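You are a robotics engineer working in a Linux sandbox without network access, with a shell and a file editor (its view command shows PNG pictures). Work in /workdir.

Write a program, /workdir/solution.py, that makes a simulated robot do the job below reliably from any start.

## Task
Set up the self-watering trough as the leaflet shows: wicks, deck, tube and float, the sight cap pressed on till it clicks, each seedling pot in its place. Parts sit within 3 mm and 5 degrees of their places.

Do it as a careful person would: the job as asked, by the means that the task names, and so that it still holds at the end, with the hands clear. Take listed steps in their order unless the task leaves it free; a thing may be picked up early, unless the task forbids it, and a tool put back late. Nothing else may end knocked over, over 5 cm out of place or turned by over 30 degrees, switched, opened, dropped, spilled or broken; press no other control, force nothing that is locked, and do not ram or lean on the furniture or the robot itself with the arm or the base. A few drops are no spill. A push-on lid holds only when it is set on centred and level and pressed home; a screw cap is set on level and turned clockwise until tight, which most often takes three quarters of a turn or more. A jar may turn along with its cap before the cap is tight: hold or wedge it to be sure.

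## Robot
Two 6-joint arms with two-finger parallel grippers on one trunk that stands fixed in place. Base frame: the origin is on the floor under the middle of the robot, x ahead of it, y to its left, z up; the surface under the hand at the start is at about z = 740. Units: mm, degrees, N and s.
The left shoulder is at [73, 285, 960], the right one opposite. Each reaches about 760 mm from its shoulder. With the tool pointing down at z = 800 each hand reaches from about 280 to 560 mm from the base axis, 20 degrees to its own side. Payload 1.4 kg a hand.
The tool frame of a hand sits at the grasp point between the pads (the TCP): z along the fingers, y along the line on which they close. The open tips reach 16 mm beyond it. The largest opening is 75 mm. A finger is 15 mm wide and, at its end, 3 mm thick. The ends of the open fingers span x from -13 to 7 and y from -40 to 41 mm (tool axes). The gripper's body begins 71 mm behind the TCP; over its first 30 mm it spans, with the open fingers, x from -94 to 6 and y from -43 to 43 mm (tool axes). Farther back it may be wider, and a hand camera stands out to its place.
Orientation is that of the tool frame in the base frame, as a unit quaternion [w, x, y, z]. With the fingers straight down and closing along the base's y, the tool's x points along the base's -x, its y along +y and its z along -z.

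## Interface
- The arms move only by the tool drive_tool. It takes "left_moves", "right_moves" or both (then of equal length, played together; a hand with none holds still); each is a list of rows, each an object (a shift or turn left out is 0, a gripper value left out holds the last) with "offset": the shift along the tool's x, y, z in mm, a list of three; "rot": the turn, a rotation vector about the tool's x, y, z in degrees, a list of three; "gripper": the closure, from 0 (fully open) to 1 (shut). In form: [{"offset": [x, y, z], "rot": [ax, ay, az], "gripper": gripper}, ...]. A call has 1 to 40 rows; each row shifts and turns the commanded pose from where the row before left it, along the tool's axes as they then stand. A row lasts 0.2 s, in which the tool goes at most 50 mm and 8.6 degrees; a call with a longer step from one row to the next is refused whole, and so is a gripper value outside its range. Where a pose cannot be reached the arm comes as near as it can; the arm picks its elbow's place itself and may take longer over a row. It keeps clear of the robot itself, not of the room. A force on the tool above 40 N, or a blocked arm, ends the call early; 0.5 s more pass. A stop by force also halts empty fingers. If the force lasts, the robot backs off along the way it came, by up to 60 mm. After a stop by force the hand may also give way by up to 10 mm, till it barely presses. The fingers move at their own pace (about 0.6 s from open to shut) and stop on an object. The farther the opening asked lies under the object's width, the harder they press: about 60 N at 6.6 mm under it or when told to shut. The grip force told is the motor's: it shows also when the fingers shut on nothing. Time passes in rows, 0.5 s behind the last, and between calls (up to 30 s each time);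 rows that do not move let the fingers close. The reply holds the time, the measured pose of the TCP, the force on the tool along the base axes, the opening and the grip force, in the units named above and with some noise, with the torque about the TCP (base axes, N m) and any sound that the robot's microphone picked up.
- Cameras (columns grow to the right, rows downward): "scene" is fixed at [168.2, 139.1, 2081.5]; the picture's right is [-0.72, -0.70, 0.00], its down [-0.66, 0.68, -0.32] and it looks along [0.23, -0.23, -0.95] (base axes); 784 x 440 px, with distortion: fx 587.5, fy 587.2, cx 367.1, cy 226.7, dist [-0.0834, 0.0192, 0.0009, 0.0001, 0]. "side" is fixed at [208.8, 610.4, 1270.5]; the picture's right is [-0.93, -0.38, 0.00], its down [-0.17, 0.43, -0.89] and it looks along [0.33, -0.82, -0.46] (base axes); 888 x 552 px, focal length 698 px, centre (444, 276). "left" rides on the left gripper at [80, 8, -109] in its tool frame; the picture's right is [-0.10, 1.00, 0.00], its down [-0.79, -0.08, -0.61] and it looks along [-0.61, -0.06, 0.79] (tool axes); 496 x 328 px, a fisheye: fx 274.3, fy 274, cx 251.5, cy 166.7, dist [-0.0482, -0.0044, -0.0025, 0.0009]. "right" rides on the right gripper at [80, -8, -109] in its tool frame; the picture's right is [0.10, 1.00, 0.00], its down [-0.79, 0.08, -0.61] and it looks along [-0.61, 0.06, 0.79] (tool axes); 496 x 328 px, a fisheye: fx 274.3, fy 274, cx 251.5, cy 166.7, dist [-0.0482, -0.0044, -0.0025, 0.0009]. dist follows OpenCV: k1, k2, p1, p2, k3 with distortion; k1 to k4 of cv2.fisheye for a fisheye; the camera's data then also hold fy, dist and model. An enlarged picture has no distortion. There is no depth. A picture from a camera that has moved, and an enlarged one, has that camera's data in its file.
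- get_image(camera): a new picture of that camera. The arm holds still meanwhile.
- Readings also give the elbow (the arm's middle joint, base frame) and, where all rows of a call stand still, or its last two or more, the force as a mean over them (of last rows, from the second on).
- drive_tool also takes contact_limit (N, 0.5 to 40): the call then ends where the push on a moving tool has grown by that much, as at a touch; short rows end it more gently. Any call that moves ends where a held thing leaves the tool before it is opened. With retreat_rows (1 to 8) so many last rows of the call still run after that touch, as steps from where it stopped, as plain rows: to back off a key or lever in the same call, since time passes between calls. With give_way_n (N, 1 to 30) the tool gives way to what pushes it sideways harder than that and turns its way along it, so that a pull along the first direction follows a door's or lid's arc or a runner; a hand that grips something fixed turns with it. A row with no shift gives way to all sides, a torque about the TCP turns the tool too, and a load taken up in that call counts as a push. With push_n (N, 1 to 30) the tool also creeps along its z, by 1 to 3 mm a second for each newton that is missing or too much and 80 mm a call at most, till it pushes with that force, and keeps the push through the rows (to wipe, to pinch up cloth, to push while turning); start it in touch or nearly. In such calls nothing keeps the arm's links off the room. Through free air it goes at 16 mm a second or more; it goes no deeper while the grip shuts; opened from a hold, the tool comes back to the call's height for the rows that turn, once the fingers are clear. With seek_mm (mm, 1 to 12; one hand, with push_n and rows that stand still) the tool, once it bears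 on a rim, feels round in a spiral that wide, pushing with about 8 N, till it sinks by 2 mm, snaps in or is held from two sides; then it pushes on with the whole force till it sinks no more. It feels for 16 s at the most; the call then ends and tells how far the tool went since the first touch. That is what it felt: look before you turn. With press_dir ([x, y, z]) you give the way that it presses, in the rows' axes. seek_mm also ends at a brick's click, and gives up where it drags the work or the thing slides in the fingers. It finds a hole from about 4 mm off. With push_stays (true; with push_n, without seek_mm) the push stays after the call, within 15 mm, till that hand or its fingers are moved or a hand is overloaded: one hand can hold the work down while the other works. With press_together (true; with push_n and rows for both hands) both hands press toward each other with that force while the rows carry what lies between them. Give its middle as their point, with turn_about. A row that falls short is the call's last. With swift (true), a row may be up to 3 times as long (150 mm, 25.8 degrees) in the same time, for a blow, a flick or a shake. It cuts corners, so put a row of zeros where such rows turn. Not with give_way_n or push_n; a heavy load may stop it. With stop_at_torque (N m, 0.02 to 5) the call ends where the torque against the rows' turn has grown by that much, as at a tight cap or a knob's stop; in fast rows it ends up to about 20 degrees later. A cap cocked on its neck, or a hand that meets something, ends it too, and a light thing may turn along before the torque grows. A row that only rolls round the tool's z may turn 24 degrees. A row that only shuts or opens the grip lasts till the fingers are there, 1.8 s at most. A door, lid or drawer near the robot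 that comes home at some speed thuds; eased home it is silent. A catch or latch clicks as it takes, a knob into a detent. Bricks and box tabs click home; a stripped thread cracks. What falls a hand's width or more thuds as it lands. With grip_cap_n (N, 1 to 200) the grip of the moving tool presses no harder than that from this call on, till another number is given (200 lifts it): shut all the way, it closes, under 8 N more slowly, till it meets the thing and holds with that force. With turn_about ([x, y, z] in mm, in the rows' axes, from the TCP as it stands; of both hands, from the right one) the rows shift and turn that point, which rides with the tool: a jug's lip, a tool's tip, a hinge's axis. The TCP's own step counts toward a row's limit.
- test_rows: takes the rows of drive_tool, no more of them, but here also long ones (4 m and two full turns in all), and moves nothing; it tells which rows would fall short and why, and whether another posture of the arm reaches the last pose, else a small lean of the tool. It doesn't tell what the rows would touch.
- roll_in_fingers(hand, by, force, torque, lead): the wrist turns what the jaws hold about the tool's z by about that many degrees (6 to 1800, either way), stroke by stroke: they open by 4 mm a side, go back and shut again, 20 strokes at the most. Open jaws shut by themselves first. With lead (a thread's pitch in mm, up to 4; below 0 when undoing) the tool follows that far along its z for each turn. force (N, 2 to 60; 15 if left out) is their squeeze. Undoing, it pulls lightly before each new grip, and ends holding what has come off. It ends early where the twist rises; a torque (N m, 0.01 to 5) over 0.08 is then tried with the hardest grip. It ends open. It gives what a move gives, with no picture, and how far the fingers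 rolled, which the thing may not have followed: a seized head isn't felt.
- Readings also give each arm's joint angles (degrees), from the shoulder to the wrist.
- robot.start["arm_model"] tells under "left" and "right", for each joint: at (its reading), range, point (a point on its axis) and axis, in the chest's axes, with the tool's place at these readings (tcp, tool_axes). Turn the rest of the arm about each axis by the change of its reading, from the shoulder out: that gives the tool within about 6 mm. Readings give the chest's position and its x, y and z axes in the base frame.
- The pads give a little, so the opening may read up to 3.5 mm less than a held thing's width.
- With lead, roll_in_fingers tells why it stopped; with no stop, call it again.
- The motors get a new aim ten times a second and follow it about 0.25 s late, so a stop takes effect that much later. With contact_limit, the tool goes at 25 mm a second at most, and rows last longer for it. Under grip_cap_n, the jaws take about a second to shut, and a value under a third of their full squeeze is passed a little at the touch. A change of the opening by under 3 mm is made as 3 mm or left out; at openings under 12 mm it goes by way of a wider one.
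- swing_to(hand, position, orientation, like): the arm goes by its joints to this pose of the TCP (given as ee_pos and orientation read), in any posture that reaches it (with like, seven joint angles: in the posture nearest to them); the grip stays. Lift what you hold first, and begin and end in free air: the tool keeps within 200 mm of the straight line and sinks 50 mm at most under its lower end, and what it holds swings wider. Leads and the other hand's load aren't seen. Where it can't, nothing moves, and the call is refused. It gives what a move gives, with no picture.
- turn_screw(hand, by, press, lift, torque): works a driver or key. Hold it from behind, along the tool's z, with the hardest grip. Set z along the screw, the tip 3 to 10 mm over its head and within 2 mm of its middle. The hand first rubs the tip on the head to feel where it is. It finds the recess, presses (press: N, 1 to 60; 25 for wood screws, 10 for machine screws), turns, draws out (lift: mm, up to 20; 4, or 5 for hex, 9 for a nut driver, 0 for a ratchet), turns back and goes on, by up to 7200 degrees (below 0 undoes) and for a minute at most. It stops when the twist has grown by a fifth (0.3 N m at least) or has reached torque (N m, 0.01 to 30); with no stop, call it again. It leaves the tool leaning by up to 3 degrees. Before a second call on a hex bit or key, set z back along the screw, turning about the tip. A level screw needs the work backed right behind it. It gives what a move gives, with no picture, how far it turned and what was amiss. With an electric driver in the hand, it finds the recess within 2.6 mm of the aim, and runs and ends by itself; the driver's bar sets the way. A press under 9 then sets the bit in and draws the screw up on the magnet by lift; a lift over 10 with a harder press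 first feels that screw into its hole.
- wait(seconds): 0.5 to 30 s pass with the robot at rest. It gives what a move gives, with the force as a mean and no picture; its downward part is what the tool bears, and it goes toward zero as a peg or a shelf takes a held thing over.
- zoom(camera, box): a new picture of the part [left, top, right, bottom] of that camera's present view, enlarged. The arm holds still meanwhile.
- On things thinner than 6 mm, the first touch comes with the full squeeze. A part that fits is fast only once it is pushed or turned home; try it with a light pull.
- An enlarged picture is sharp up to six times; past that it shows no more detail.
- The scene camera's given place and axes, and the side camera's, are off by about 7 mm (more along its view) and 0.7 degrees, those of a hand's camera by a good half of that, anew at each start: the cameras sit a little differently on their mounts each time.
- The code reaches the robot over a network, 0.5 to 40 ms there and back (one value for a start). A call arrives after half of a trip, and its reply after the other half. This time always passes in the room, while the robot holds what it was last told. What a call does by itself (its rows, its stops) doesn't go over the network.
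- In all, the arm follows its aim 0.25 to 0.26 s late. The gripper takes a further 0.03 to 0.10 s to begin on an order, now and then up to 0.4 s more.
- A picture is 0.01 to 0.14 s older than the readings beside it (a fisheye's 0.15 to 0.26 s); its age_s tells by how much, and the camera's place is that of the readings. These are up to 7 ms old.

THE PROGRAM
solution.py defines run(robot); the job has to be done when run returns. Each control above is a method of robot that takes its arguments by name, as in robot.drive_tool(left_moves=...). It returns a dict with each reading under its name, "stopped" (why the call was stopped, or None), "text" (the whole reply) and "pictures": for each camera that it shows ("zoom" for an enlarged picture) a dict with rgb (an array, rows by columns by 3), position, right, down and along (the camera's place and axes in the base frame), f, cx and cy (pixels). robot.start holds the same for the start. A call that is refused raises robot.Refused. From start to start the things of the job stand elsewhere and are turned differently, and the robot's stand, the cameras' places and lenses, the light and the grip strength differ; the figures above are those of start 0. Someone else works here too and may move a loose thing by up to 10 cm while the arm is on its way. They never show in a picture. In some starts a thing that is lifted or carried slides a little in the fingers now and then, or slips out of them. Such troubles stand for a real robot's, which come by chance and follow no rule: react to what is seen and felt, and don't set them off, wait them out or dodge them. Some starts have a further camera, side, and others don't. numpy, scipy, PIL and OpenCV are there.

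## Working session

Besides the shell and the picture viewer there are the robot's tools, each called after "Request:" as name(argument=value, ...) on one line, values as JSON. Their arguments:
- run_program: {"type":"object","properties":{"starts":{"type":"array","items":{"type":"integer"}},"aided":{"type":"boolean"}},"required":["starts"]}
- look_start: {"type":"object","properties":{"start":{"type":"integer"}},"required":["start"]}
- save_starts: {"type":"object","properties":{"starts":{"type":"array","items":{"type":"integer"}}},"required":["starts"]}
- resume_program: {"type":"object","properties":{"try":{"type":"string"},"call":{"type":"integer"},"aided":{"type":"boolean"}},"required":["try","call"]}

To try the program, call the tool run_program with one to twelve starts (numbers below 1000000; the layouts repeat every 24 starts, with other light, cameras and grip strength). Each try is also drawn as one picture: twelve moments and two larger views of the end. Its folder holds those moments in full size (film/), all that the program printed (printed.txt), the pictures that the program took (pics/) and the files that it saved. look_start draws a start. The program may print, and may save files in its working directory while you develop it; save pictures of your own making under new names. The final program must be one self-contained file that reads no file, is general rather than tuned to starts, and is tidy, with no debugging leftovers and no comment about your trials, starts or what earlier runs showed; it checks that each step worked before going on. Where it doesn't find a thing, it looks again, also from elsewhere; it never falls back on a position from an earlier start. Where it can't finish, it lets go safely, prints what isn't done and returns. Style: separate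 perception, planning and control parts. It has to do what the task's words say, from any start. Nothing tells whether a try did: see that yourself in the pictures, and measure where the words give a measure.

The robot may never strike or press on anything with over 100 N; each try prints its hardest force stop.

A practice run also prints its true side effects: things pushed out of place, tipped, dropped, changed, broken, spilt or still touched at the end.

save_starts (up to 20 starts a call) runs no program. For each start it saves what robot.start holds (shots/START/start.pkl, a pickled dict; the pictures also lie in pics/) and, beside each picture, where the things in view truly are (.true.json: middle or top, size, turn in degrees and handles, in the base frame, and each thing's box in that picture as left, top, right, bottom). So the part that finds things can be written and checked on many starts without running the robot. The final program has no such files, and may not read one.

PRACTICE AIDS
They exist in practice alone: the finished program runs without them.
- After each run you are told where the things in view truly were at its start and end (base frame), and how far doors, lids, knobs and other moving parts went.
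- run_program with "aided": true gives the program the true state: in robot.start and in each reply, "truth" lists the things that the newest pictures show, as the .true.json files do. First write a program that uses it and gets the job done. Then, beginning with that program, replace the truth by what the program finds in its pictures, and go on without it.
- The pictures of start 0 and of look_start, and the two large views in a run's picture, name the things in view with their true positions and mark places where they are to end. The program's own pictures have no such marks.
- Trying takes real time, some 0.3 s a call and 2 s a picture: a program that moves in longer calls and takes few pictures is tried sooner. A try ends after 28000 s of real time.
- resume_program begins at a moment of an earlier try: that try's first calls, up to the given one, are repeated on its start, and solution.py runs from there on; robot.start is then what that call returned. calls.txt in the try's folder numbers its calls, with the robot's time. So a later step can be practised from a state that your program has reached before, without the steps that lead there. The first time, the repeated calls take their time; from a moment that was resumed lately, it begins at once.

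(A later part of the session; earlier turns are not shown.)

```bash
cd /workdir && cat src/b_parts.py; sed -n '/^class Thing/,$p' src/e_survey.py
```

```text
# ======================================================================================
# Models of the parts and of the hand
# ======================================================================================

TABLE = 740.0
ANY = np.zeros(3)
LIGHT = np.ones(3) / 3
RED = np.array([1.0, -0.7, -0.3])
WOOD = np.array([0.6, 0.2, -0.8])
POT_CUES = {"pink": (1.0, -1.3, 0.3), "yellow": (0.4, 0.4, -0.8), "blue": (-0.9, 0.0, 0.9)}

WICK_SEATS = (-98.0, -40.0, 40.0)        # along the trough, whose +x end takes the tube
TUBE_SEAT = 98.0
POT_SEATS = {"pink": -98.0, "yellow": -40.0, "blue": 40.0}      # as the leaflet shows them
FLOOR, SOCKET_TOP, LEDGE, RIM = 8.4, 18.4, 50.0, 62.0
PLATE = 4.0                              # the deck's thickness
CAP_DEPTH = 8.0                          # how far the cap goes onto the tube
LEAFLET_DEPTH, LEAFLET_TOP = 134.0, 265.0
FINGER = [(16, -5, 2.6), (1.5, -18, 5.3), (-12, -30, 7.6), (-37.5, -57, 18.3), (-57, -92, 26)]    # z, back edge, thickness


def trough_shape():
    s = Shape().bound((0, 0, 31), 145)
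    s.solid(box((-134, 134), (-39, 39), (1, LEDGE - 0.5)), box((-127.1, 127.1), (-32.1, 32.1), (FLOOR - 0.1, 80)))
    flare = [(i * x, j * y, z) for i in (1, -1) for j in (1, -1) for x, y, z in ((128, 33, 40), (134.9, 39.9, 72))]
    s.solid(box((-134, 134), (-39, 39), (LEDGE - 0.5, RIM - 0.7)), hull(flare))
    s.rectangle(133.8, 38.8, RIM - 0.8, (-1, -1), ANY, facing=(-1, 0))
    s.rectangle(132.3, 37.3, RIM - 0.3, (1, 0), ANY, facing=(1, -0.25))
    s.rectangle(127.05, 32.1, LEDGE - 0.4, (1, 0), LIGHT, 9, facing=(-1, 0))
    s.rectangle(129.95, 35.1, LEDGE + 0.1, (-1, 0), LIGHT, 9, facing=(-1, 0))
    s.rectangle(126.6, 31.85, FLOOR, (-1, 0), LIGHT, 9, facing=(-1, 0))
    for i, j in itertools.product((1, -1), repeat=2):
        for away in ((-i, 0, 0), (0, -j, 0)):
            s.line((134.2 * i, 39.1 * j, 6), (134.2 * i, 39.1 * j, 58), (-i, -j, 0), ANY, facing=away)
    for x, inner in [(x, 8.95) for x in WICK_SEATS] + [(TUBE_SEAT, 13.85)]:
        s.solid(drum(inner + 2.3, FLOOR, inner + 2.3, SOCKET_TOP, x), drum(inner + 0.2, 0, inner + 0.2, 30, x))
        s.circle(inner, SOCKET_TOP, (1, 0), LIGHT, x, 16, facing=(-1, 0.1))
        s.circle(inner + 2.45, SOCKET_TOP, (-1, 0), LIGHT, x, 16, facing=(1, 0))
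    return s


def deck_shape():
    holes = [(x, 21.25) for x in WICK_SEATS] + [(TUBE_SEAT, 12.85)]
    s = Shape().bound((0, 0, 10), 136)
    s.solid(box((-129, 129), (-34, 34), (0, PLATE)), *[drum(r + 0.2, -8, r + 0.2, 12, x) for x, r in holes])
    s.solid(box((-6, 6), (-16, 16), (0, 29)))
    s.rectangle(129, 34.05, PLATE, (-1, 0), LIGHT, 8)
    for x, r in holes:
        s.circle(r, PLATE, (1, 0), LIGHT, x, 32)
    return s


def block_shape():
    s = Shape().bound((0, 0, 8), 120).solid(box((-115, 115), (-22, 22), (0, 17)))
    s.rectangle(115, 22, 17, (-1, 0), WOOD, facing=(-1, 0))
    s.rectangle(115, 22, 0, (-1, 1), WOOD, facing=(1, 0))
    return s


def leaflet_shape():
    """The leaning card, from the middle of its lower edge on; x runs along that edge."""
    corners = [(-210, 0, 1), (210, 0, 1), (210, LEAFLET_DEPTH, LEAFLET_TOP), (-210, LEAFLET_DEPTH, LEAFLET_TOP)]
    s = Shape().bound((0, 67, 132), 260).solid(hull(corners + [(x, y + 2, z - 1) for x, y, z in corners]))
    for a, b, inside, step in ((0, 1, (0, 1, 0), 7), (1, 2, (-1, 0, 0), 12), (3, 0, (1, 0, 0), 12)):
        s.line(corners[a], corners[b], inside, ANY, step)
    return s


def wick_shape():
    return Shape().bound((0, 0, 18), 20).turned([(5.4, 0), (7, 2.8), (7, 33.2), (5.4, 36)], RED)


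def tube_shape():
    s = Shape().bound((0, 0, 35), 38).turned([(12, 0), (12, 70)], ANY, drum(9.1, -8, 9.1, 78))
    for z, face in ((0, -1), (70, 1)):
        s.circle(8.85, z, (1, 0), LIGHT, n=32, facing=(0, face))
    s.circle(12, 70, (-1, 0), ANY, n=32, facing=(1, 0))
    return s


def float_shape():
    s = Shape().bound((0, 0, 44), 46).turned([(6.1, 0), (8.05, 3.2), (8.05, 20.2), (2.86, 23.3)], ANY)
    s.circle(8.05, 20.2, (-1, 1), LIGHT, n=32, facing=(1, 0))
    return s.turned([(2.86, 23.3), (2.86, 62.5), (4.3, 62.5), (6.44, 65.25), (6.44, 85.25), (4.3, 88)], RED)


def cap_shape(line):
    """The collar and the two rings on the glass, which look `line` mm wide."""
    s = Shape().bound((0, 0, 25), 30).turned([(15.1, 0), (15.1, 11.0)], ANY, drum(12, -8, 12, 20))
    s.circle(12.3, 0, (1, 0), LIGHT, n=32, facing=(0, -1))
    for z, side in itertools.product((25.4, 41.4), (1, -1)):
        s.circle(13.35, z + side * line / 2, (0, side), LIGHT, n=32, facing=(1, 0))
    if line > 2:
        s.cones.append((13.25, 14, 13.25, 48, ANY, 10))
    return s


def pot_shape(colour):
    s = Shape().bound((0, 0, 25), 36).turned([(17.2, 0), (19.7, 30), (25, 30), (25, 50.1)], POT_CUES[colour])
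    s.circle(25, 50.1, (-1, 0), LIGHT, n=32, facing=(1, 0))
    s.circle(22.93, 50.1, (1, 0), LIGHT, n=32, facing=(-1, 0))
    return s


def finger_outline(gap):
    """The fingers' dark outline as the hand's camera sees it, in the tool frame."""
    lines = [((5.84, 2.9, 14.5), (5.78, 6.86, -7.5), (0, -1, 0), 0), ((6.12, 9.34, -16.5), (6.06, 18.24, -37.5), (0, -1, 0), 0),
             ((6.5, 0.3, 14.0), (6.5, 1.5, 14.0), (-1, 0, -1), 0), ((-17.9, 0.12, 1.5), (-44.1, 1.9, -27.5), (0, 1, 0), 30),
             ((-5.4, 0.12, 15.0), (-11.8, 0.12, 8.5), (0, 1, 0), 30), ((3.5, 0.12, 15.6), (-3.5, 0.12, 15.6), (0, 1, 0), 60)]
    s = Shape()
    for side, (a, b, inside, least_gap) in itertools.product((1, -1), lines):
        if gap > least_gap:
            ends = (np.array([a, b]) + (0, gap / 2, 0)) * (1, side, 1)
            s.line(*ends, np.array(inside) * (1, side, 1), -LIGHT, min(2.0, np.linalg.norm(ends[1] - ends[0]) / 4))
    return s


def finger_points(gap, side):
    """Corners of one finger's convex pieces in the tool frame."""
    pieces = [[(x, y, z) for z, back, thick in part for x in (6.3, back) for y in (0, thick)]
              for part in (FINGER[:3], FINGER[2:])]
    return [(np.array(piece, float) + (0, gap / 2, 0)) * (1, side, 1) for piece in pieces]


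@functools.lru_cache(None)
def hand_shape(gap):
    s = Shape().bound((-40, 0, -60), 150)
    for side in (1, -1):
        for piece in finger_points(gap, side):
            s.solid(hull(piece))
    return s.solid(box((-94, 8), (-46, 46), (-101, -56)))


def hand_balls(gap):
    """Balls (x, y, z, radius) in the tool frame that outline the fingers, the body and the camera."""
    z, back, thick = np.array(FINGER).T
    balls = []
    for level in (16, 11, 6, 1, -5, -11, -17, -23, -30, -37, -44, -51, -57):
        x0, y1 = np.interp(-level, -z, back), np.interp(-level, -z, thick)
        across = np.linspace(x0, 6.3, int(np.ceil((6.3 - x0) / 12)) + 1)
        corners = [(x, y1) for x in across] + [(x0, 0), (6.3, 0)]
        balls += [(x, side * (gap / 2 + y), level, max(0, -level - 20) / 12) for x, y in corners for side in (1, -1)]
    balls += [(x, y, -76, 17) for x in (-82, -56, -30, -4) for y in (-32, 0, 32)]
    balls += [(x, 0, -117, 12) for x in (5, 25, 45, 62)] + [(85, -7, -116, 21), (85, 7, -116, 21)]
    return np.array(balls + [(-44, 0, -110, 34), (-44, 0, -160, 36)], float)


class Grasp:
    """A way to hold a part: the tool's pose in the part's frame and the width between the pads."""

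    PAD = np.array([0.0, 0.0, 10.0])      # the middle of the pads' bearing part, in the tool frame

    def __init__(self, R, height, width, penalty):
        self.pose, self.width, self.penalty = frame(R, height * UP - R @ self.PAD), width, penalty


def side_grasps(height, width, tilts, best=20, penalty=0.0, azimuths=(0,)):
    return [Grasp(tool_rotation(azimuth, tilt), height, width, penalty + ((abs(tilt) - best) / 25) ** 2)
            for azimuth in azimuths for tilt in tilts]


def end_grasps(length, penalty):
    """For a part that lies: a pad on each of its ends."""
    return [Grasp(about(0, turn), length / 2, length, penalty) for turn in (90, -90)]


class Kind:
    """What the program knows of a sort of part.

    `steps` are the (radius, top) of a round part, which may spin freely about its axis;
    `slabs` are the (x, y, half length, half width, top) of the others.
    """

    def __init__(self, name, shape, grasps=(), steps=(), slabs=(), squeeze=15, reversible=False, two_ended=False, far_shape=None):
        self.name, self.shape, self.grasps, self.squeeze = name, shape, grasps, squeeze
        self.steps, self.slabs = steps, slabs
        self.reversible, self.two_ended = reversible, two_ended      # either end will do; the ends look nearly alike
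        self.round, self.far_shape, self.screen, self.evidence = bool(steps), far_shape or shape, shape, 0.4
        self.height = max(row[-1] for row in steps or slabs)
        self.radius = max(r for r, _ in steps) if steps else max(np.hypot(abs(x) + a, abs(y) + b) for x, y, a, b, _ in slabs)

    def turned_round(self, T):
        """The pose T with the part's ends changed over, by half a turn about the upright through its middle."""
        middle = frame(None, apply(T, UP * self.height / 2))
        return middle @ frame(about(2, 180)) @ inv(middle) @ T

    def prisms(self, T):
        """Upright prisms (x, y, yaw, half length, half width, rounding, top) that enclose the part at pose T."""
        rows = [(*apply(T, (x, y, 0))[:2], heading(T[:3, 0]), a, b, 0, T[2, 3] + top) for x, y, a, b, top in self.slabs]
        lean = np.hypot(*T[:2, 2])
        for r, top in self.steps:
            ends = apply(T, [(0, 0, 0), (0, 0, top)])
            half = max(top * lean / 2 - 0.6 * r * lean, 0)
            rows.append((*ends.mean(0)[:2], heading(T[:3, 2]), half, 0, r, ends[:, 2].max() + r * lean))
        return rows

    def corners(self):
        """Points whose hull encloses the part."""
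        if self.round:
            return np.vstack([ring_points(r, z, n=12) for r, top in self.steps for z in (0, top)])
        return np.array([(x + i * a, y + j * b, z) for x, y, a, b, top in self.slabs
                         for i in (1, -1) for j in (1, -1) for z in (0, top)], float)

    def balls(self):
        """Balls that outline the part in its own frame."""
        if self.round:
            r, top = self.steps[0]
            return np.array([(0, 0, z, r) for z in np.linspace(r, max(top - r, r), 5)], float)
        _, _, a, b, _ = self.slabs[0]
        return np.array([(x, y, 3, 3) for x in np.linspace(3 - a, a - 3, 19) for y in np.linspace(3 - b, b - 3, 5)])


UPRIGHT = (0, 8, 15, 22, 29, 35, 40, 45, 50, 55)
WALLS = [(0, 0, 135, 40, SOCKET_TOP)] + [
    wall for s in (1, -1) for wall in ((0, 38 * s, 135, 2, RIM), (133 * s, 0, 2, 40, RIM),
                                       (0, 36 * s, 135, 4, LEDGE), (131 * s, 0, 4, 40, LEDGE))]
TROUGH = Kind("trough", trough_shape(), slabs=WALLS, two_ended=True)
LEAFLET = Kind("leaflet", leaflet_shape(), slabs=[(0, 67, 210, 67, 0), (0, LEAFLET_DEPTH, 210, 0, LEAFLET_TOP)])
BLOCK = Kind("parts block", block_shape(), slabs=[(0, 0, 115, 22, 17)])
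WICK = Kind("wick", wick_shape(), side_grasps(22, 14, UPRIGHT) + side_grasps(28, 14, UPRIGHT, penalty=0.7)
            + side_grasps(31, 14, UPRIGHT[4:], penalty=3),
            steps=[(7, 36)], reversible=True)
DECK = Kind("deck", deck_shape(), side_grasps(16, 12, UPRIGHT, azimuths=(90, -90))
            + side_grasps(17, 32, (-15, 0, 10, 20, 30, 40), 10, 1.5, (0, 180)),
            slabs=[(0, 0, 129, 34, PLATE), (0, 0, 6, 16, 29)], squeeze=40, two_ended=True)
TUBE = Kind("tube", tube_shape(), side_grasps(58, 24, UPRIGHT), steps=[(12, 70)], squeeze=25, reversible=True)
FLOAT = Kind("float", float_shape(), side_grasps(76, 13, UPRIGHT), steps=[(8, 88)])
CAP = Kind("sight cap", cap_shape(0.74), side_grasps(28, 26.5, UPRIGHT + (60, 65, 70), 35) + end_grasps(50, 2)
           + side_grasps(38, 26.5, (45, 50, 55), 35, 0.5) + side_grasps(28, 26.5, (90, 105, 120, 130, 140, -45, -60, -75, -90, -105, -120), 90, 0.5),
           steps=[(15, 50)], squeeze=35, two_ended=True, far_shape=cap_shape(3.4))
POTS = {colour: Kind(colour + " pot", pot_shape(colour), side_grasps(43, 50, UPRIGHT), steps=[(25, 50), (20, 94)], squeeze=20)
        for colour in POT_SEATS}


class Thing(Node):
    """One part. Its state is "lost", "loose", "held" or "seated"."""

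    def __init__(self, belief, kind):
        super().__init__(belief, None, np.eye(4), variances(1, 1))
        self.kind, self.state, self.place = kind, "lost", None
        self.refuted = []          # places where it seemed to be, but wasn't
        self.sighted = self.rechecked = False      # a hand has seen it where it is; a hand has missed it once
        self.concealed = False                     # the scene camera doesn't show it

    @property
    def middle(self):
        return apply(self.pose, self.kind.shape.centre)

    @property
    def corners(self):
        return apply(self.pose, self.kind.corners())

    @property
    def top(self):
        return max(prism[-1] for prism in self.kind.prisms(self.pose))

    @property
    def lying(self):
        return self.pose[2, 2] < 0.7

    def rest(self, pose, shift, turn):
        """Sets the part down on the table, to within `shift` mm and `turn` degrees."""
        lean = 2.0 if self.kind is FLOAT or pose[2, 2] < 0.7 else 0.25
        self.put(None, pose, level_variances(pose, (shift, shift, 0.4 + lean / 2), (lean, lean, turn)))
        self.state, self.concealed = "loose", False

    def lose(self):
        """Keeps the last known pose only as a place to begin the search."""
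        self.put(None, self.pose, variances(1, 1))
        self.state = "lost"

    def refute(self):
        if not self.sighted:
            self.refuted.append(self.middle)
        self.lose()

    def refutations(self, pose):
        """How often the part was expected at about this pose, and wasn't there."""
        return sum(np.linalg.norm(apply(pose, self.kind.shape.centre) - place) < 25 for place in self.refuted)

    def grip(self, tool, grasp):
        """Hands the part over to a tool whose pads have centred and squared it."""
        T = inv(tool.pose) @ self.pose
        pads = frame(None, Grasp.PAD)
        width, centre = grasp.pose[:3, 1], apply(grasp.pose, Grasp.PAD)
        across = T[:3, :3] @ width
        if self.kind.round and abs(width[2]) < 0.5:
            square = turn_onto(T[:3, 2], T[:3, 2] * (1, 0, 1))
        else:
            square = turn_onto(across, (0, np.sign(across[1]), 0))
        T = pads @ frame(square) @ inv(pads) @ T
        self.state = "held"
        self.put(tool, shifted(T, -apply(T, centre) * (0, 1, 0)), variances(0.25, 0.4))
        self.doubt(self.shake() / 4)

    def seat(self, seat):
        self.put(seat.guide, seat.local, variances((0.8, 0.8, 0.6), 1.0 if self.kind.round else 0.3))
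        self.state, self.place = "seated", seat

    def shake(self):
        """How the part may have moved unnoticed, as the covariance of its twist."""
        if self.state == "held":
            A = adjoint(inv(self.local) @ frame(None, Grasp.PAD))
            return A @ variances((2, 0.3, 2), (1, 4, 1)) @ A.T
        if self.state == "seated":
            return variances((0.7, 0.7, 1.5), 1.2 if self.kind.round else 0.5)
        lean = 1.0 if self.kind is FLOAT or self.lying else 0.1
        return level_variances(self.pose, (2.5, 2.5, 0.1), (lean, lean, 4 if self.kind.round else 1))

    def in_full_view(self, camera, view):
        X = apply(inv(camera.pose), self.corners)
        return bool(view.holds(view.project(X)).all() and (X[:, 2] > 20).all())


class Bench:
    """All that is known of the things on the table."""

    SURE = {TROUGH: 0.3, LEAFLET: 0.35, BLOCK: 0.4, DECK: 0.45, CAP: 0.2, TUBE: 0.36, WICK: 0.42, FLOAT: 0.36}

    def __init__(self):
        self.belief = Belief()
        kinds = [TROUGH, LEAFLET, DECK, BLOCK, FLOAT, *POTS.values(), TUBE, WICK, WICK, WICK, CAP]
        self.things = [Thing(self.belief, kind) for kind in kinds]
        self.trough, self.leaflet, self.deck, self.block, self.float, *pots, self.tube = self.things[:9]
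        self.pots, self.wicks, self.cap = dict(zip(POTS, pots)), self.things[9:12], self.things[12]
        self.clutter = None

    @property
    def landmark(self):
        """What best shows where the trough is."""
        return self.deck if self.deck.state == "seated" else self.trough

    def either_way(self, thing):
        """Whether the thing's ends may be mistaken; a trough with parts in it can't have turned round unnoticed."""
        filled = thing is self.trough and any(t.state == "seated" for t in self.things)
        return thing.kind.two_ended and not filled

    def standing(self, without=()):
        return [t for t in self.things if t.state in ("loose", "seated") and t not in without]

    def neighbours(self, point, within):
        """The loose things round a point, the largest first."""
        near = [t for t in self.standing([self.leaflet])
                if t.state == "loose" and np.linalg.norm(t.middle - point) < within + t.kind.radius]
        return sorted(near, key=lambda t: -t.kind.radius)

    def fits_with(self, thing, pose):
        """Whether a pose agrees with what is known: the place isn't taken, and a filled trough hasn't turned round."""
        middle = apply(pose, thing.kind.shape.centre)
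        if thing is self.trough:
            return self.either_way(thing) or pose[:3, 0] @ thing.pose[:3, 0] > 0
        if self.leaflet.state != "lost" and (np.abs(apply(inv(self.leaflet.pose), middle)[:2] - (0, 150)) < (210, 150)).all():
            return False
        return not any(np.linalg.norm((t.middle - middle)[:2]) < 11 for t in self.standing()
                       if t.kind is thing.kind or {t.kind, thing.kind} == {WICK, FLOAT})

    def hidden_share(self, points, eye, without):
        """The share of the points that other things hide from an eye."""
        hidden = [t.kind.screen.hides(apply(inv(t.pose), points), apply(inv(t.pose), eye), 1.0) for t in self.standing(without)]
        return np.any(hidden, axis=0).mean()

    def perches(self, kind, point, within):
        """Spots round a point, with their heights over the table, on which a part may have come to rest."""
        spots = spots_round(point, within, 3.0 if kind.round else 6.0)
        if self.trough.state == "lost":
            return spots
        near = np.abs(apply(inv(self.trough.pose), spots)[:, :2]) < np.array([132, 37]) + (0 if kind.round else 90)
        over = spots[near.all(1)]
        return np.vstack([spots] + [over + level * UP for level in (FLOOR + 3, 30, LEDGE + PLATE)])

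    def survey(self, viewer, view, arms):
        """Brings all things up to date from a plan view; `arms` are the joints' places of the arms in it."""
        survey = Survey(view, viewer.pose)
        for points in arms:
            survey.overlook(points, 70)
        for thing in self.standing():
            if thing.state == "loose" and not thing.concealed and not self._confirm(survey, viewer, thing):
                thing.lose()
        for thing in self.things:
            if thing.state == "lost":
                self._search(survey, viewer, thing)
            if thing.state in ("loose", "seated") and (thing.state == "loose" or self.trough.state == "loose"):
                survey.explain(thing.kind, thing.pose)
        return survey

    def _confirm(self, survey, viewer, thing):
        """Whether the thing still is where it was."""
        thing.doubt(level_variances(thing.pose, (1, 1, 0), (0, 0, 0.5)))
        T, covariance = self.belief.expect(viewer, thing)
        screens = [(t.kind.shape, inv(viewer.pose) @ t.pose, 1.0) for t in self.standing([thing])]
        fit = fit_shape(survey.view, thing.kind.far_shape, T, covariance + variances(1, 0.5), screens)
        return bool(fit) and (fit.score > 0.85 * self.SURE.get(thing.kind, 0.27) or fit.seen < 0.25)

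    def _search(self, survey, viewer, thing):
        kind, least = thing.kind, self.SURE.get(thing.kind, 0.27)
        if kind is not TROUGH and self.trough.state == "lost":
            return
        near, within = (np.array([500.0, 0, 0]), 900) if kind is TROUGH else (self.trough.middle, 620)
        if kind is LEAFLET:
            near, within = near + (290, 0, 0), 300
        attempts = [lambda: self._in_block(survey)] if kind is FLOAT and self.block.state == "loose" else []
        for lying in ((True, False) if kind is CAP else (False, True) if kind.round else (False,)):
            attempts.append(lambda lying=lying: survey.candidates(kind, resting_poses(kind, lying), near, within))
        for attempt in attempts:
            fits = [(fit, survey.eye @ fit.pose) for fit in attempt() if fit and fit.score > least]
            fits = [(fit.score + 0.1 * survey.alone(kind, pose) - 0.1 * (np.linalg.norm(pose[:2, 3] - near[:2]) / 620) ** 2, fit)
                    for fit, pose in fits if not thing.refutations(pose) and self.fits_with(thing, pose)]
            if fits:
                return self._adopt(survey, viewer, thing, max(fits, key=lambda f: f[0])[1])

    def _in_block(self, survey):
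        """Fits of the float in the block's holes."""
        poses = [self.block.pose @ frame(None, (x, 0, 5)) for x in (-43, 43)]
        return [fit_shape(survey.view, FLOAT.shape, inv(survey.eye) @ pose, variances((2, 2, 1), (2, 2, 0.1)),
                          [(BLOCK.shape, inv(survey.eye) @ self.block.pose, -3)]) for pose in poses]

    def _adopt(self, survey, viewer, thing, fit):
        pose, kind = survey.eye @ fit.pose, thing.kind
        if kind.round and pose[2, 2] < 0.7:
            pose = frame(turn_onto(pose[:3, 2], pose[:3, 2] * (1, 1, 0)) @ pose[:3, :3], (*pose[:2, 3], TABLE + kind.radius))
        else:
            in_block = kind is FLOAT and self.block.state == "loose" and np.linalg.norm(pose[:2, 3] - self.block.middle[:2]) < 55
            pose = flat_pose(*pose[:2, 3], TABLE + 5 * in_block, heading(pose[:3, 0]))
        thing.rest(pose, 30, 10)
        thing.sighted = False
        self.belief.update(viewer, thing, fit.blurred(variances((0.7, 0.7, 3), (3, 3, 0.7))))
        survey.eye = viewer.pose
```

```bash
cd /workdir && cat src/f_plan.py
```

```text
# ======================================================================================
# Planning: free space, the hops of a part to its seat, and the arm's ways
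# ======================================================================================

FAR = 25.0          # clearances count up to this
HOP_COST = 3.0
FULL_GAP = 75.0
TRAVEL = TABLE + 110      # a travelling hand and its load stay above this height, clear of any part wherever it stands
DETOURS = ((0, 0), (35, 0), (70, 0), (0, -50), (70, -50), (35, 60), (110, 0), (110, 60), (170, 140))      # higher, farther back
TRUNK = (60, 0, 0, 112, 440, 0, 876)      # the prism round the robot's own body that the hands must stay out of


class Room:
    """The obstacles: the table, the known things and the clutter of unknown ones."""

    def __init__(self, things, clutter):
        self.prisms = [TRUNK] + [p for t in things if t.kind is not LEAFLET for p in t.kind.prisms(t.pose)]
        self.wedges = [hull(t.corners) for t in things if t.kind is LEAFLET]
        self.clutter = clutter

    def distance(self, points, table=True):
        flat = points.reshape(-1, 3)
        d = np.minimum(flat[:, 2] - TABLE if table else np.inf, self.clutter.distance(flat))
        for planes in self.wedges:
            d = np.minimum(d, (flat @ planes[:, :3].T + planes[:, 3]).max(1))
        low = np.flatnonzero(flat[:, 2] < max(p[-1] for p in self.prisms) + 2 * FAR)
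        x, y, z = flat[low].T.copy()
        for px, py, yaw, a, b, r, top in self.prisms:
            c, s = direction(yaw)[:2]
            k = np.flatnonzero((np.abs(x - px) < a * abs(c) + b * abs(s) + r + 2 * FAR)
                               & (np.abs(y - py) < a * abs(s) + b * abs(c) + r + 2 * FAR) & (z < top + 2 * FAR))
            dx, dy = x[k] - px, y[k] - py
            u, v, up = np.abs(dx * c + dy * s) - a, np.abs(dy * c - dx * s) - b, z[k] - top
            side = np.hypot(np.maximum(u, 0), np.maximum(v, 0)) + np.minimum(np.maximum(u, v), 0) - r
            apart = np.hypot(np.maximum(side, 0), np.maximum(up, 0)) + np.minimum(np.maximum(side, up), 0)
            d[low[k]] = np.minimum(d[low[k]], apart)
        return d.reshape(points.shape[:-1])

    def clearance(self, poses, balls, table=True):
        """How far the balls, carried by each of the poses, keep from everything."""
        points = balls[:, :3] @ poses[..., :3, :3].swapaxes(-1, -2) + poses[..., None, :3, 3]
        return np.minimum((self.distance(points, table) - balls[:, 3]).min(-1), FAR)

    def arm_clearance(self, arm, q, balls):
        """The same for a hand at these joint angles; the wrist's motor and the upper arm near the camera count too."""
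        poses, points, axes = arm.chain(q)
        motor = self.distance(points[..., 4, :] - 66 * axes[..., 4, :]) - 52
        camera, upper = poses[..., :3, :] @ (85, 0, -116, 1) - points[..., 1, :], unit(points[..., 2, :] - points[..., 1, :])
        beside = camera - upper * np.clip((camera * upper).sum(-1, keepdims=True), -60, arm.UPPER[2])
        return np.min([self.clearance(poses, balls), motor, np.linalg.norm(beside, axis=-1) - 78], axis=0)


class Site:
    """Where a part is taken or left: its pose, how high it must rise from there, and the fingers' play round it."""

    def __init__(self, pose, rise=30.0, play=6.0, penalty=0.0, seat=None, drop=0.0):
        self.pose, self.rise, self.play, self.penalty, self.seat, self.drop = pose, rise, play, penalty, seat, drop

    def spins(self, kind):
        """The part's poses that look alike here."""
        if not kind.round:
            return self.pose[None]
        if self.pose[2, 2] > 0.7:
            return self.pose @ frame(about(2, np.arange(0, 360, 10) - heading(self.pose[:3, 0])))
        return self.pose @ frame(about(2, heading(self.pose[2, :2]) + np.arange(0, 360, 12)))


class Seat:
    """A part's place in the thing that guides it there.

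    `gates` are the heights over that place at which the part's foot meets an opening, of which one may be `snug`;
    `drops` are the heights at which it may be let go, each with a penalty.
    """

    def __init__(self, guide, x, z, gates, rise, play, drops, snug=None):
        self.guide, self.local, self.gates, self.snug = guide, frame(None, (x, 0, z)), gates, snug
        self.rise, self.play, self.drops = rise, play, drops

    @property
    def pose(self):
        return self.guide.pose @ self.local

    def sites(self):
        return [Site(shifted(self.pose, drop * UP), self.rise - drop, self.play, penalty, self, drop) for drop, penalty in self.drops]

    def outline(self, thing):
        """Points round the held part and what shows the place that it is to enter."""
        if self.guide.kind is TROUGH:
            return self.guide.corners
        mouth = [apply(self.pose, ring_points(thing.kind.radius + 12, self.gates[0] + dz, n=8)) for dz in (-20, 0)]
        return np.vstack([thing.corners, *mouth])

    def offset(self, thing):
        """How far the part's foot, or either end of a long part, is off to the side."""
        feet = np.array([(0, 0, 0)] if thing.kind.round else [(-125, 0, 0), (125, 0, 0)])
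        return np.hypot(*(apply(inv(self.pose) @ thing.pose, feet) - feet).T[:2]).max()

    def lean(self, thing):
        return angle_between(self.pose[:3, 2], thing.pose[:3, 2])

    def height(self, thing):
        return (inv(self.pose) @ thing.pose)[2, 3]

    def holds(self, thing):
        """Whether the part sits in this place."""
        middle = apply(inv(self.pose) @ thing.pose, thing.kind.shape.centre) - thing.kind.shape.centre
        return np.linalg.norm(middle) < 3.0 and self.lean(thing) < (5.0 if thing.kind.round else 1.5)


class Hop:
    """One pick and place: the hand, its grasp, the two sites and the tool's poses there."""

    def __init__(self, hand, grasp, source, target, take, leave):
        self.hand, self.grasp, self.source, self.target, self.take, self.leave = hand, grasp, source, target, take, leave


def opening(grasp, site):
    return min(grasp.width + 2 * site.play, FULL_GAP)


def hold_costs(room, arm, poses, gap, rise):
    """How awkward each of the tool poses is, from 0 to infinity (blocked or out of reach)."""
    cost = np.full(poses.shape[:-2], np.inf)
    q, slack = arm.solve(poses)
    slack = np.minimum(slack, arm.solve(shifted(poses, np.multiply.outer(rise, UP)))[1])
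    roll = np.arcsin(np.clip(poses[..., 2, 1], -1, 1)) / DEG
    ok = (slack > 2.5) & (poses[..., 2, 2] < -0.3) & (np.abs(roll) < 30)
    if ok.any():
        clear = room.arm_clearance(arm, q[ok], hand_balls(gap))
        awkward = (np.maximum(9 - clear, 0) / 3.5) ** 2 + (np.maximum(9 - slack[ok], 0) / 4) ** 2 + (roll[ok] / 15) ** 2
        awkward += 8 * np.maximum(1.5 - clear, 0) + (q[ok][:, 4] / 45) ** 2 + (q[ok][:, 5] / 130) ** 2
        cost[ok] = np.where(clear > -3, awkward, np.inf)
    return cost


def site_costs(room, options, kind, sites):
    """For each site and each option (hand, grasp): the least cost of holding the part there, and the tool's pose for it."""
    costs, poses = np.full((len(sites), len(options)), np.inf), np.zeros((len(sites), len(options), 4, 4))
    spins = [site.spins(kind) for site in sites]
    for key in {(len(s), site.play) for s, site in zip(spins, sites)}:
        group = [i for i, site in enumerate(sites) if (len(spins[i]), site.play) == key]
        parts, rise = np.array([spins[i] for i in group]), np.array([[sites[i].rise] for i in group])
        for k, (hand, grasp) in enumerate(options):
            tools = parts @ grasp.pose
            cost = hold_costs(room, hand.arm, tools, opening(grasp, sites[group[0]]), rise)
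            best = np.arange(len(group)), cost.argmin(1)
            costs[group, k], poses[group, k] = cost[best] + grasp.penalty / 2, tools[best]
    return costs + np.array([site.penalty for site in sites]).reshape(-1, 1), poses


def resting_sites(room, kind, lying, nearest):
    """Free places on the table, not nearer to the robot than x = `nearest`, where a part can wait."""
    spots = np.array([(x, y, TABLE) for x in np.arange(nearest, 620, 25) for y in range(-600, 601, 25)], float)
    spots = spots[room.clutter.on_table(spots[:, None] + ring_points(35, 0, n=8)).all(1)]
    turns = [np.eye(3)] if kind.round else about(2, np.arange(0, 360, 15))
    if lying:
        turns = about(2, np.arange(0, 360, 30)) @ about(1, 90)
    sites = []
    for R in turns:
        poses = frame(R, spots + lying * (UP * kind.radius - R[:, 2] * kind.height / 2))
        footprint = apply(frame(R), kind.corners()) + poses[:, None, :3, 3]
        clear = room.clearance(poses, kind.balls(), table=False) * room.clutter.on_table(footprint).all(1)
        chosen = []
        for i in np.argsort(-clear, kind="stable"):
            if clear[i] > (20 if kind.round else 10) and all(np.abs(spots[i] - spots[j]).max() > (70 if lying else 45) for j in chosen):
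                chosen.append(i)
        sites += [Site(poses[i], penalty=((FAR - clear[i]) / 12) ** 2 + 3 * (kind is FLOAT and not lying)) for i in chosen]
    return sites


def sources_of(room, thing):
    """The thing's site; one that lies, and whose ends are alike, counts both ways round."""
    poses = [thing.pose] + [thing.kind.turned_round(thing.pose)] * int(thing.kind.reversible and thing.lying)
    rises = np.arange(30.0, 100, 10)
    free = room.clearance(shifted(thing.pose, np.outer(rises, UP)), thing.kind.balls(), table=False) > 3
    return [Site(pose, rises[free.argmax()], play, (7 - play) / 3) for pose in poses for play in (7.0, 4.0)]


def best_route(room, options, kind, sources, targets, stops=()):
    """The cheapest hops from a source to a target, by way of up to three of the stops: (cost, hops)."""
    sites = [*sources, *stops, *targets]
    costs, poses = site_costs(room, options, kind, sites)
    total = np.r_[np.zeros(len(sources)), np.full(len(sites) - len(sources), np.inf)]
    routes, best = [[] for _ in sites], (np.inf, [])
    for _ in range(4 if stops else 1):
        taking = total[:, None] + costs
        taking[len(sites) - len(targets):] = np.inf
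        origin = taking.argmin(0)
        leaving = taking.min(0) + costs + HOP_COST
        total, option = leaving.min(1), leaving.argmin(1)
        routes = [routes[origin[k]] + [Hop(*options[k], sites[origin[k]], sites[i], poses[origin[k], k], poses[i, k])]
                  for i, k in enumerate(option)]
        end = len(sites) - len(targets) + total[-len(targets):].argmin()
        if total[end] < best[0]:
            best = total[end], routes[end]
    return best


def climb(arm, q, level, pull):
    """Joint angles on a straight way up to a height, drawn back by `pull` or as far as the arm's reach needs."""
    pose = arm.pose(q)
    inward = unit((arm.base - pose[:3, 3]) * (1, 1, 0))
    for back in range(pull, pull + 160, 10):
        shift = max(level - pose[2, 3], 0) * UP + back * inward
        path, slack = arm.solve(shifted(pose, np.outer(np.linspace(0, 1, 2 + int(np.linalg.norm(shift) / 20)), shift)))
        if slack.min() > min(slack[0], 3) - 0.5:
            return path
    return q[None]


def find_way(room, arm, start, goal, balls):
    """Joint angles from start to goal: the lowest way that keeps clear, or else the one that keeps clearest."""
    ways, ends = [], arm.pose([start, goal])
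    hang = max(pose[2, 3] - (apply(pose, balls[:, :3])[:, 2] - balls[:, 3]).min() for pose in ends)
    direct = [(0, 0)] * int(np.linalg.norm((ends[0] - ends[1])[:2, 3]) < 70)
    for level, pull in direct + [(TRAVEL + hang + up, pull) for up, pull in DETOURS]:
        up, down = climb(arm, start, level, pull), climb(arm, goal, level, pull)[::-1]
        across = np.linspace(up[-1], down[0], 2 + int(np.abs(up[-1] - down[0]).max() / 3))
        path = np.vstack([up, across, down])
        clear, tips = room.arm_clearance(arm, path, balls), arm.pose(path)[:, :3, 3]
        along = np.r_[0, np.cumsum(np.linalg.norm(np.diff(tips, axis=0), axis=1))]
        wanted = np.minimum(FAR - 1, np.minimum(clear[0] + 0.2 * along, clear[-1] + 0.2 * (along[-1] - along)) - 2)
        ways.append((min((clear - wanted).min(), 0), path))
    return max(ways, key=lambda way: way[0])[1]


def hover_pose(room, arm, pose, rise, balls):
    """A pose above a grasp from which the hand's camera sees the part: a tilted hand also stands back."""
    back = -pose[:3, 2] * (1, 1, 0) * (pose[2, 0] < 0)
    poses = shifted(pose, np.array([up * UP + share * rise * back for up in (rise, rise + 25, 30) for share in (0.9, 0.5, 0)]))
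    q, slack = arm.solve(poses)
    worth = np.minimum(room.arm_clearance(arm, q, balls), 12) - 100 * (slack < 1) - 0.5 * np.arange(len(poses))
    return poses[worth.argmax()]


class Planner:
    """Decides what to move next so that a part gets to its seat."""

    GOOD = 2 * HOP_COST + 2

    def __init__(self, bench, hands):
        self.bench, self.hands = bench, hands

    def room(self, *without):
        return Room(self.bench.standing(without), self.bench.clutter)

    def options(self, kind):
        return list(itertools.product(self.hands, kind.grasps))

    def stops(self, room, thing, lying=False):
        """Free places for the thing to stand; also to lie, if it lies already or that is asked for."""
        ways = (True, False) if thing.kind.round and (lying or thing.lying) else (False,)
        return [site for way in ways for site in resting_sites(room, thing.kind, way, self.bench.clutter.front + 45)]

    def route(self, thing, targets, *without, direct=False):
        room, options = self.room(thing, *without), self.options(thing.kind)
        cost, hops = best_route(room, options, thing.kind, sources_of(room, thing), targets)
        if cost > self.GOOD and not direct:
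            cost, hops = best_route(room, options, thing.kind, sources_of(room, thing), targets, self.stops(room, thing))
        return cost, hops

    def next_hop(self, things, targets):
        """Which of the things (or what is in its way) to move, and how: (thing, hop), or None."""
        thing = min(things, key=lambda t: self.route(t, targets, direct=True)[0]) if len(things) > 1 else things[0]
        cost, hops = self.route(thing, targets)
        if cost > self.GOOD + HOP_COST:
            movable = [t for t in self.bench.standing([thing]) if t.state == "loose" and t.kind.grasps and t.kind is not FLOAT]
            free_cost, free_hops = self.route(thing, targets, *movable)
            blockers = [t for t in movable if self._margin([t], free_hops) < 6]
            if blockers and free_cost + 1.5 * HOP_COST * len(blockers) < cost:
                cost_away, blocker, away = min((self._clearing(t, thing, free_hops) for t in blockers), key=lambda r: r[0])
                if free_cost + cost_away < cost:
                    return blocker, away[0]
        return (thing, hops[0]) if hops else None

    def placing(self, thing, hand, sites):
        """The best of the sites for a part as it sits in the hand, and the tool's pose there; None if there is none."""
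        grasp = Grasp(np.eye(3), 0, hand.gap, 0)
        grasp.pose = inv(thing.local)
        costs, poses = site_costs(self.room(), [(hand, grasp)], thing.kind, sites)
        return (sites[costs.argmin()], poses[costs.argmin(), 0]) if np.isfinite(costs).any() else None

    def viewpoints(self, hands, points, distance, *without):
        """Up to three (hand, tool pose) from which a hand's camera sees the points, from different sides; the best first."""
        room, target, views = self.room(), points.mean(0), []
        turn, tilt, slope, farther = np.array(list(itertools.product(
            (0, 45, -45, 90, -90), range(-15, 60, 5), (0.45, 0.2), (1, 1.2, 1.45)))).T
        for hand in hands:
            R = tool_rotation(heading(target - hand.arm.base) + turn, tilt)
            sights = unit(R[:, :, 2] - slope[:, None] * R[:, :, 0])
            eyes = target - sights * distance * farther[:, None]
            poses = frame(R, eyes - R @ hand.camera.local[:3, 3])
            q, slack = hand.arm.solve(poses)
            costs = (np.arccos(-sights[:, 2]) / DEG / 35) ** 2 + np.abs(turn) / 120 + 2 * farther - 2 * slope + (q[:, 4] / 45) ** 2
            good = np.flatnonzero(slack > 5)
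            good = good[np.argsort(costs[good])[:120]]
            views += [(costs[i] + 8 * self.bench.hidden_share(points, eyes[i], without), sights[i], hand, poses[i])
                      for i in good[room.arm_clearance(hand.arm, q[good], hand_balls(FULL_GAP)) >= FAR]]
        chosen = []
        for view in sorted(views, key=lambda v: v[0]):
            if len(chosen) < 3 and all(angle_between(view[1], other[1]) > 20 for other in chosen):
                chosen.append(view)
        return [view[2:] for view in chosen]

    def search_places(self, thing):
        """Where to look for a lost thing: where it was last, at the trough, and then all over the table."""
        grid = np.array([(x, y, TABLE) for x in range(330, 760, 140) for y in range(-640, 641, 160)], float)
        known = [(*t.middle[:2], TABLE) for t in (thing, self.bench.trough) if t.middle[2] > TABLE]
        first = np.array(known[0] if known else grid.mean(0))
        ends = [apply(self.bench.trough.pose, (x, 0, 0)) for x in (-60, 60) if self.bench.trough.state == "loose"]
        return [first] + sorted([*ends, *grid], key=lambda p: np.linalg.norm(p - first) - 200 * any(p is end for end in ends))

    def _margin(self, things, hops):
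        """How far the hands keep from the things at the ends of the hops."""
        room = Room(things, self.bench.clutter)
        return min([room.clearance(pose, hand_balls(opening(hop.grasp, site)), table=False)
                    for hop in hops for pose, site in ((hop.take, hop.source), (hop.leave, hop.target))], default=FAR)

    def _clearing(self, blocker, thing, hops):
        """The cheapest way to set a blocker aside: (cost, blocker, hops)."""
        room = self.room(blocker)
        busy = np.vstack([apply(pose, [(0, 0, 0), (85, 0, -116), (-50, 0, -76)]) for hop in hops for pose in (hop.take, hop.leave)]
                         + [apply(self.bench.trough.pose, [(x, 0, 0) for x in (-100, 0, 100)])])
        sites = resting_sites(room, blocker.kind, blocker.lying, self.bench.clutter.front + 45)
        for site in sites:
            apart = np.linalg.norm((busy - site.pose[:3, 3])[:, :2], axis=1).min()
            site.penalty += (max(170 - apart, 0) / 40) ** 2 + (np.linalg.norm(site.pose[:3, 3] - blocker.middle) / 300) ** 2
        cost, away = best_route(room, self.options(blocker.kind), blocker.kind, sources_of(room, blocker), sites) if sites else (np.inf, [])
        return cost, blocker, away
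```

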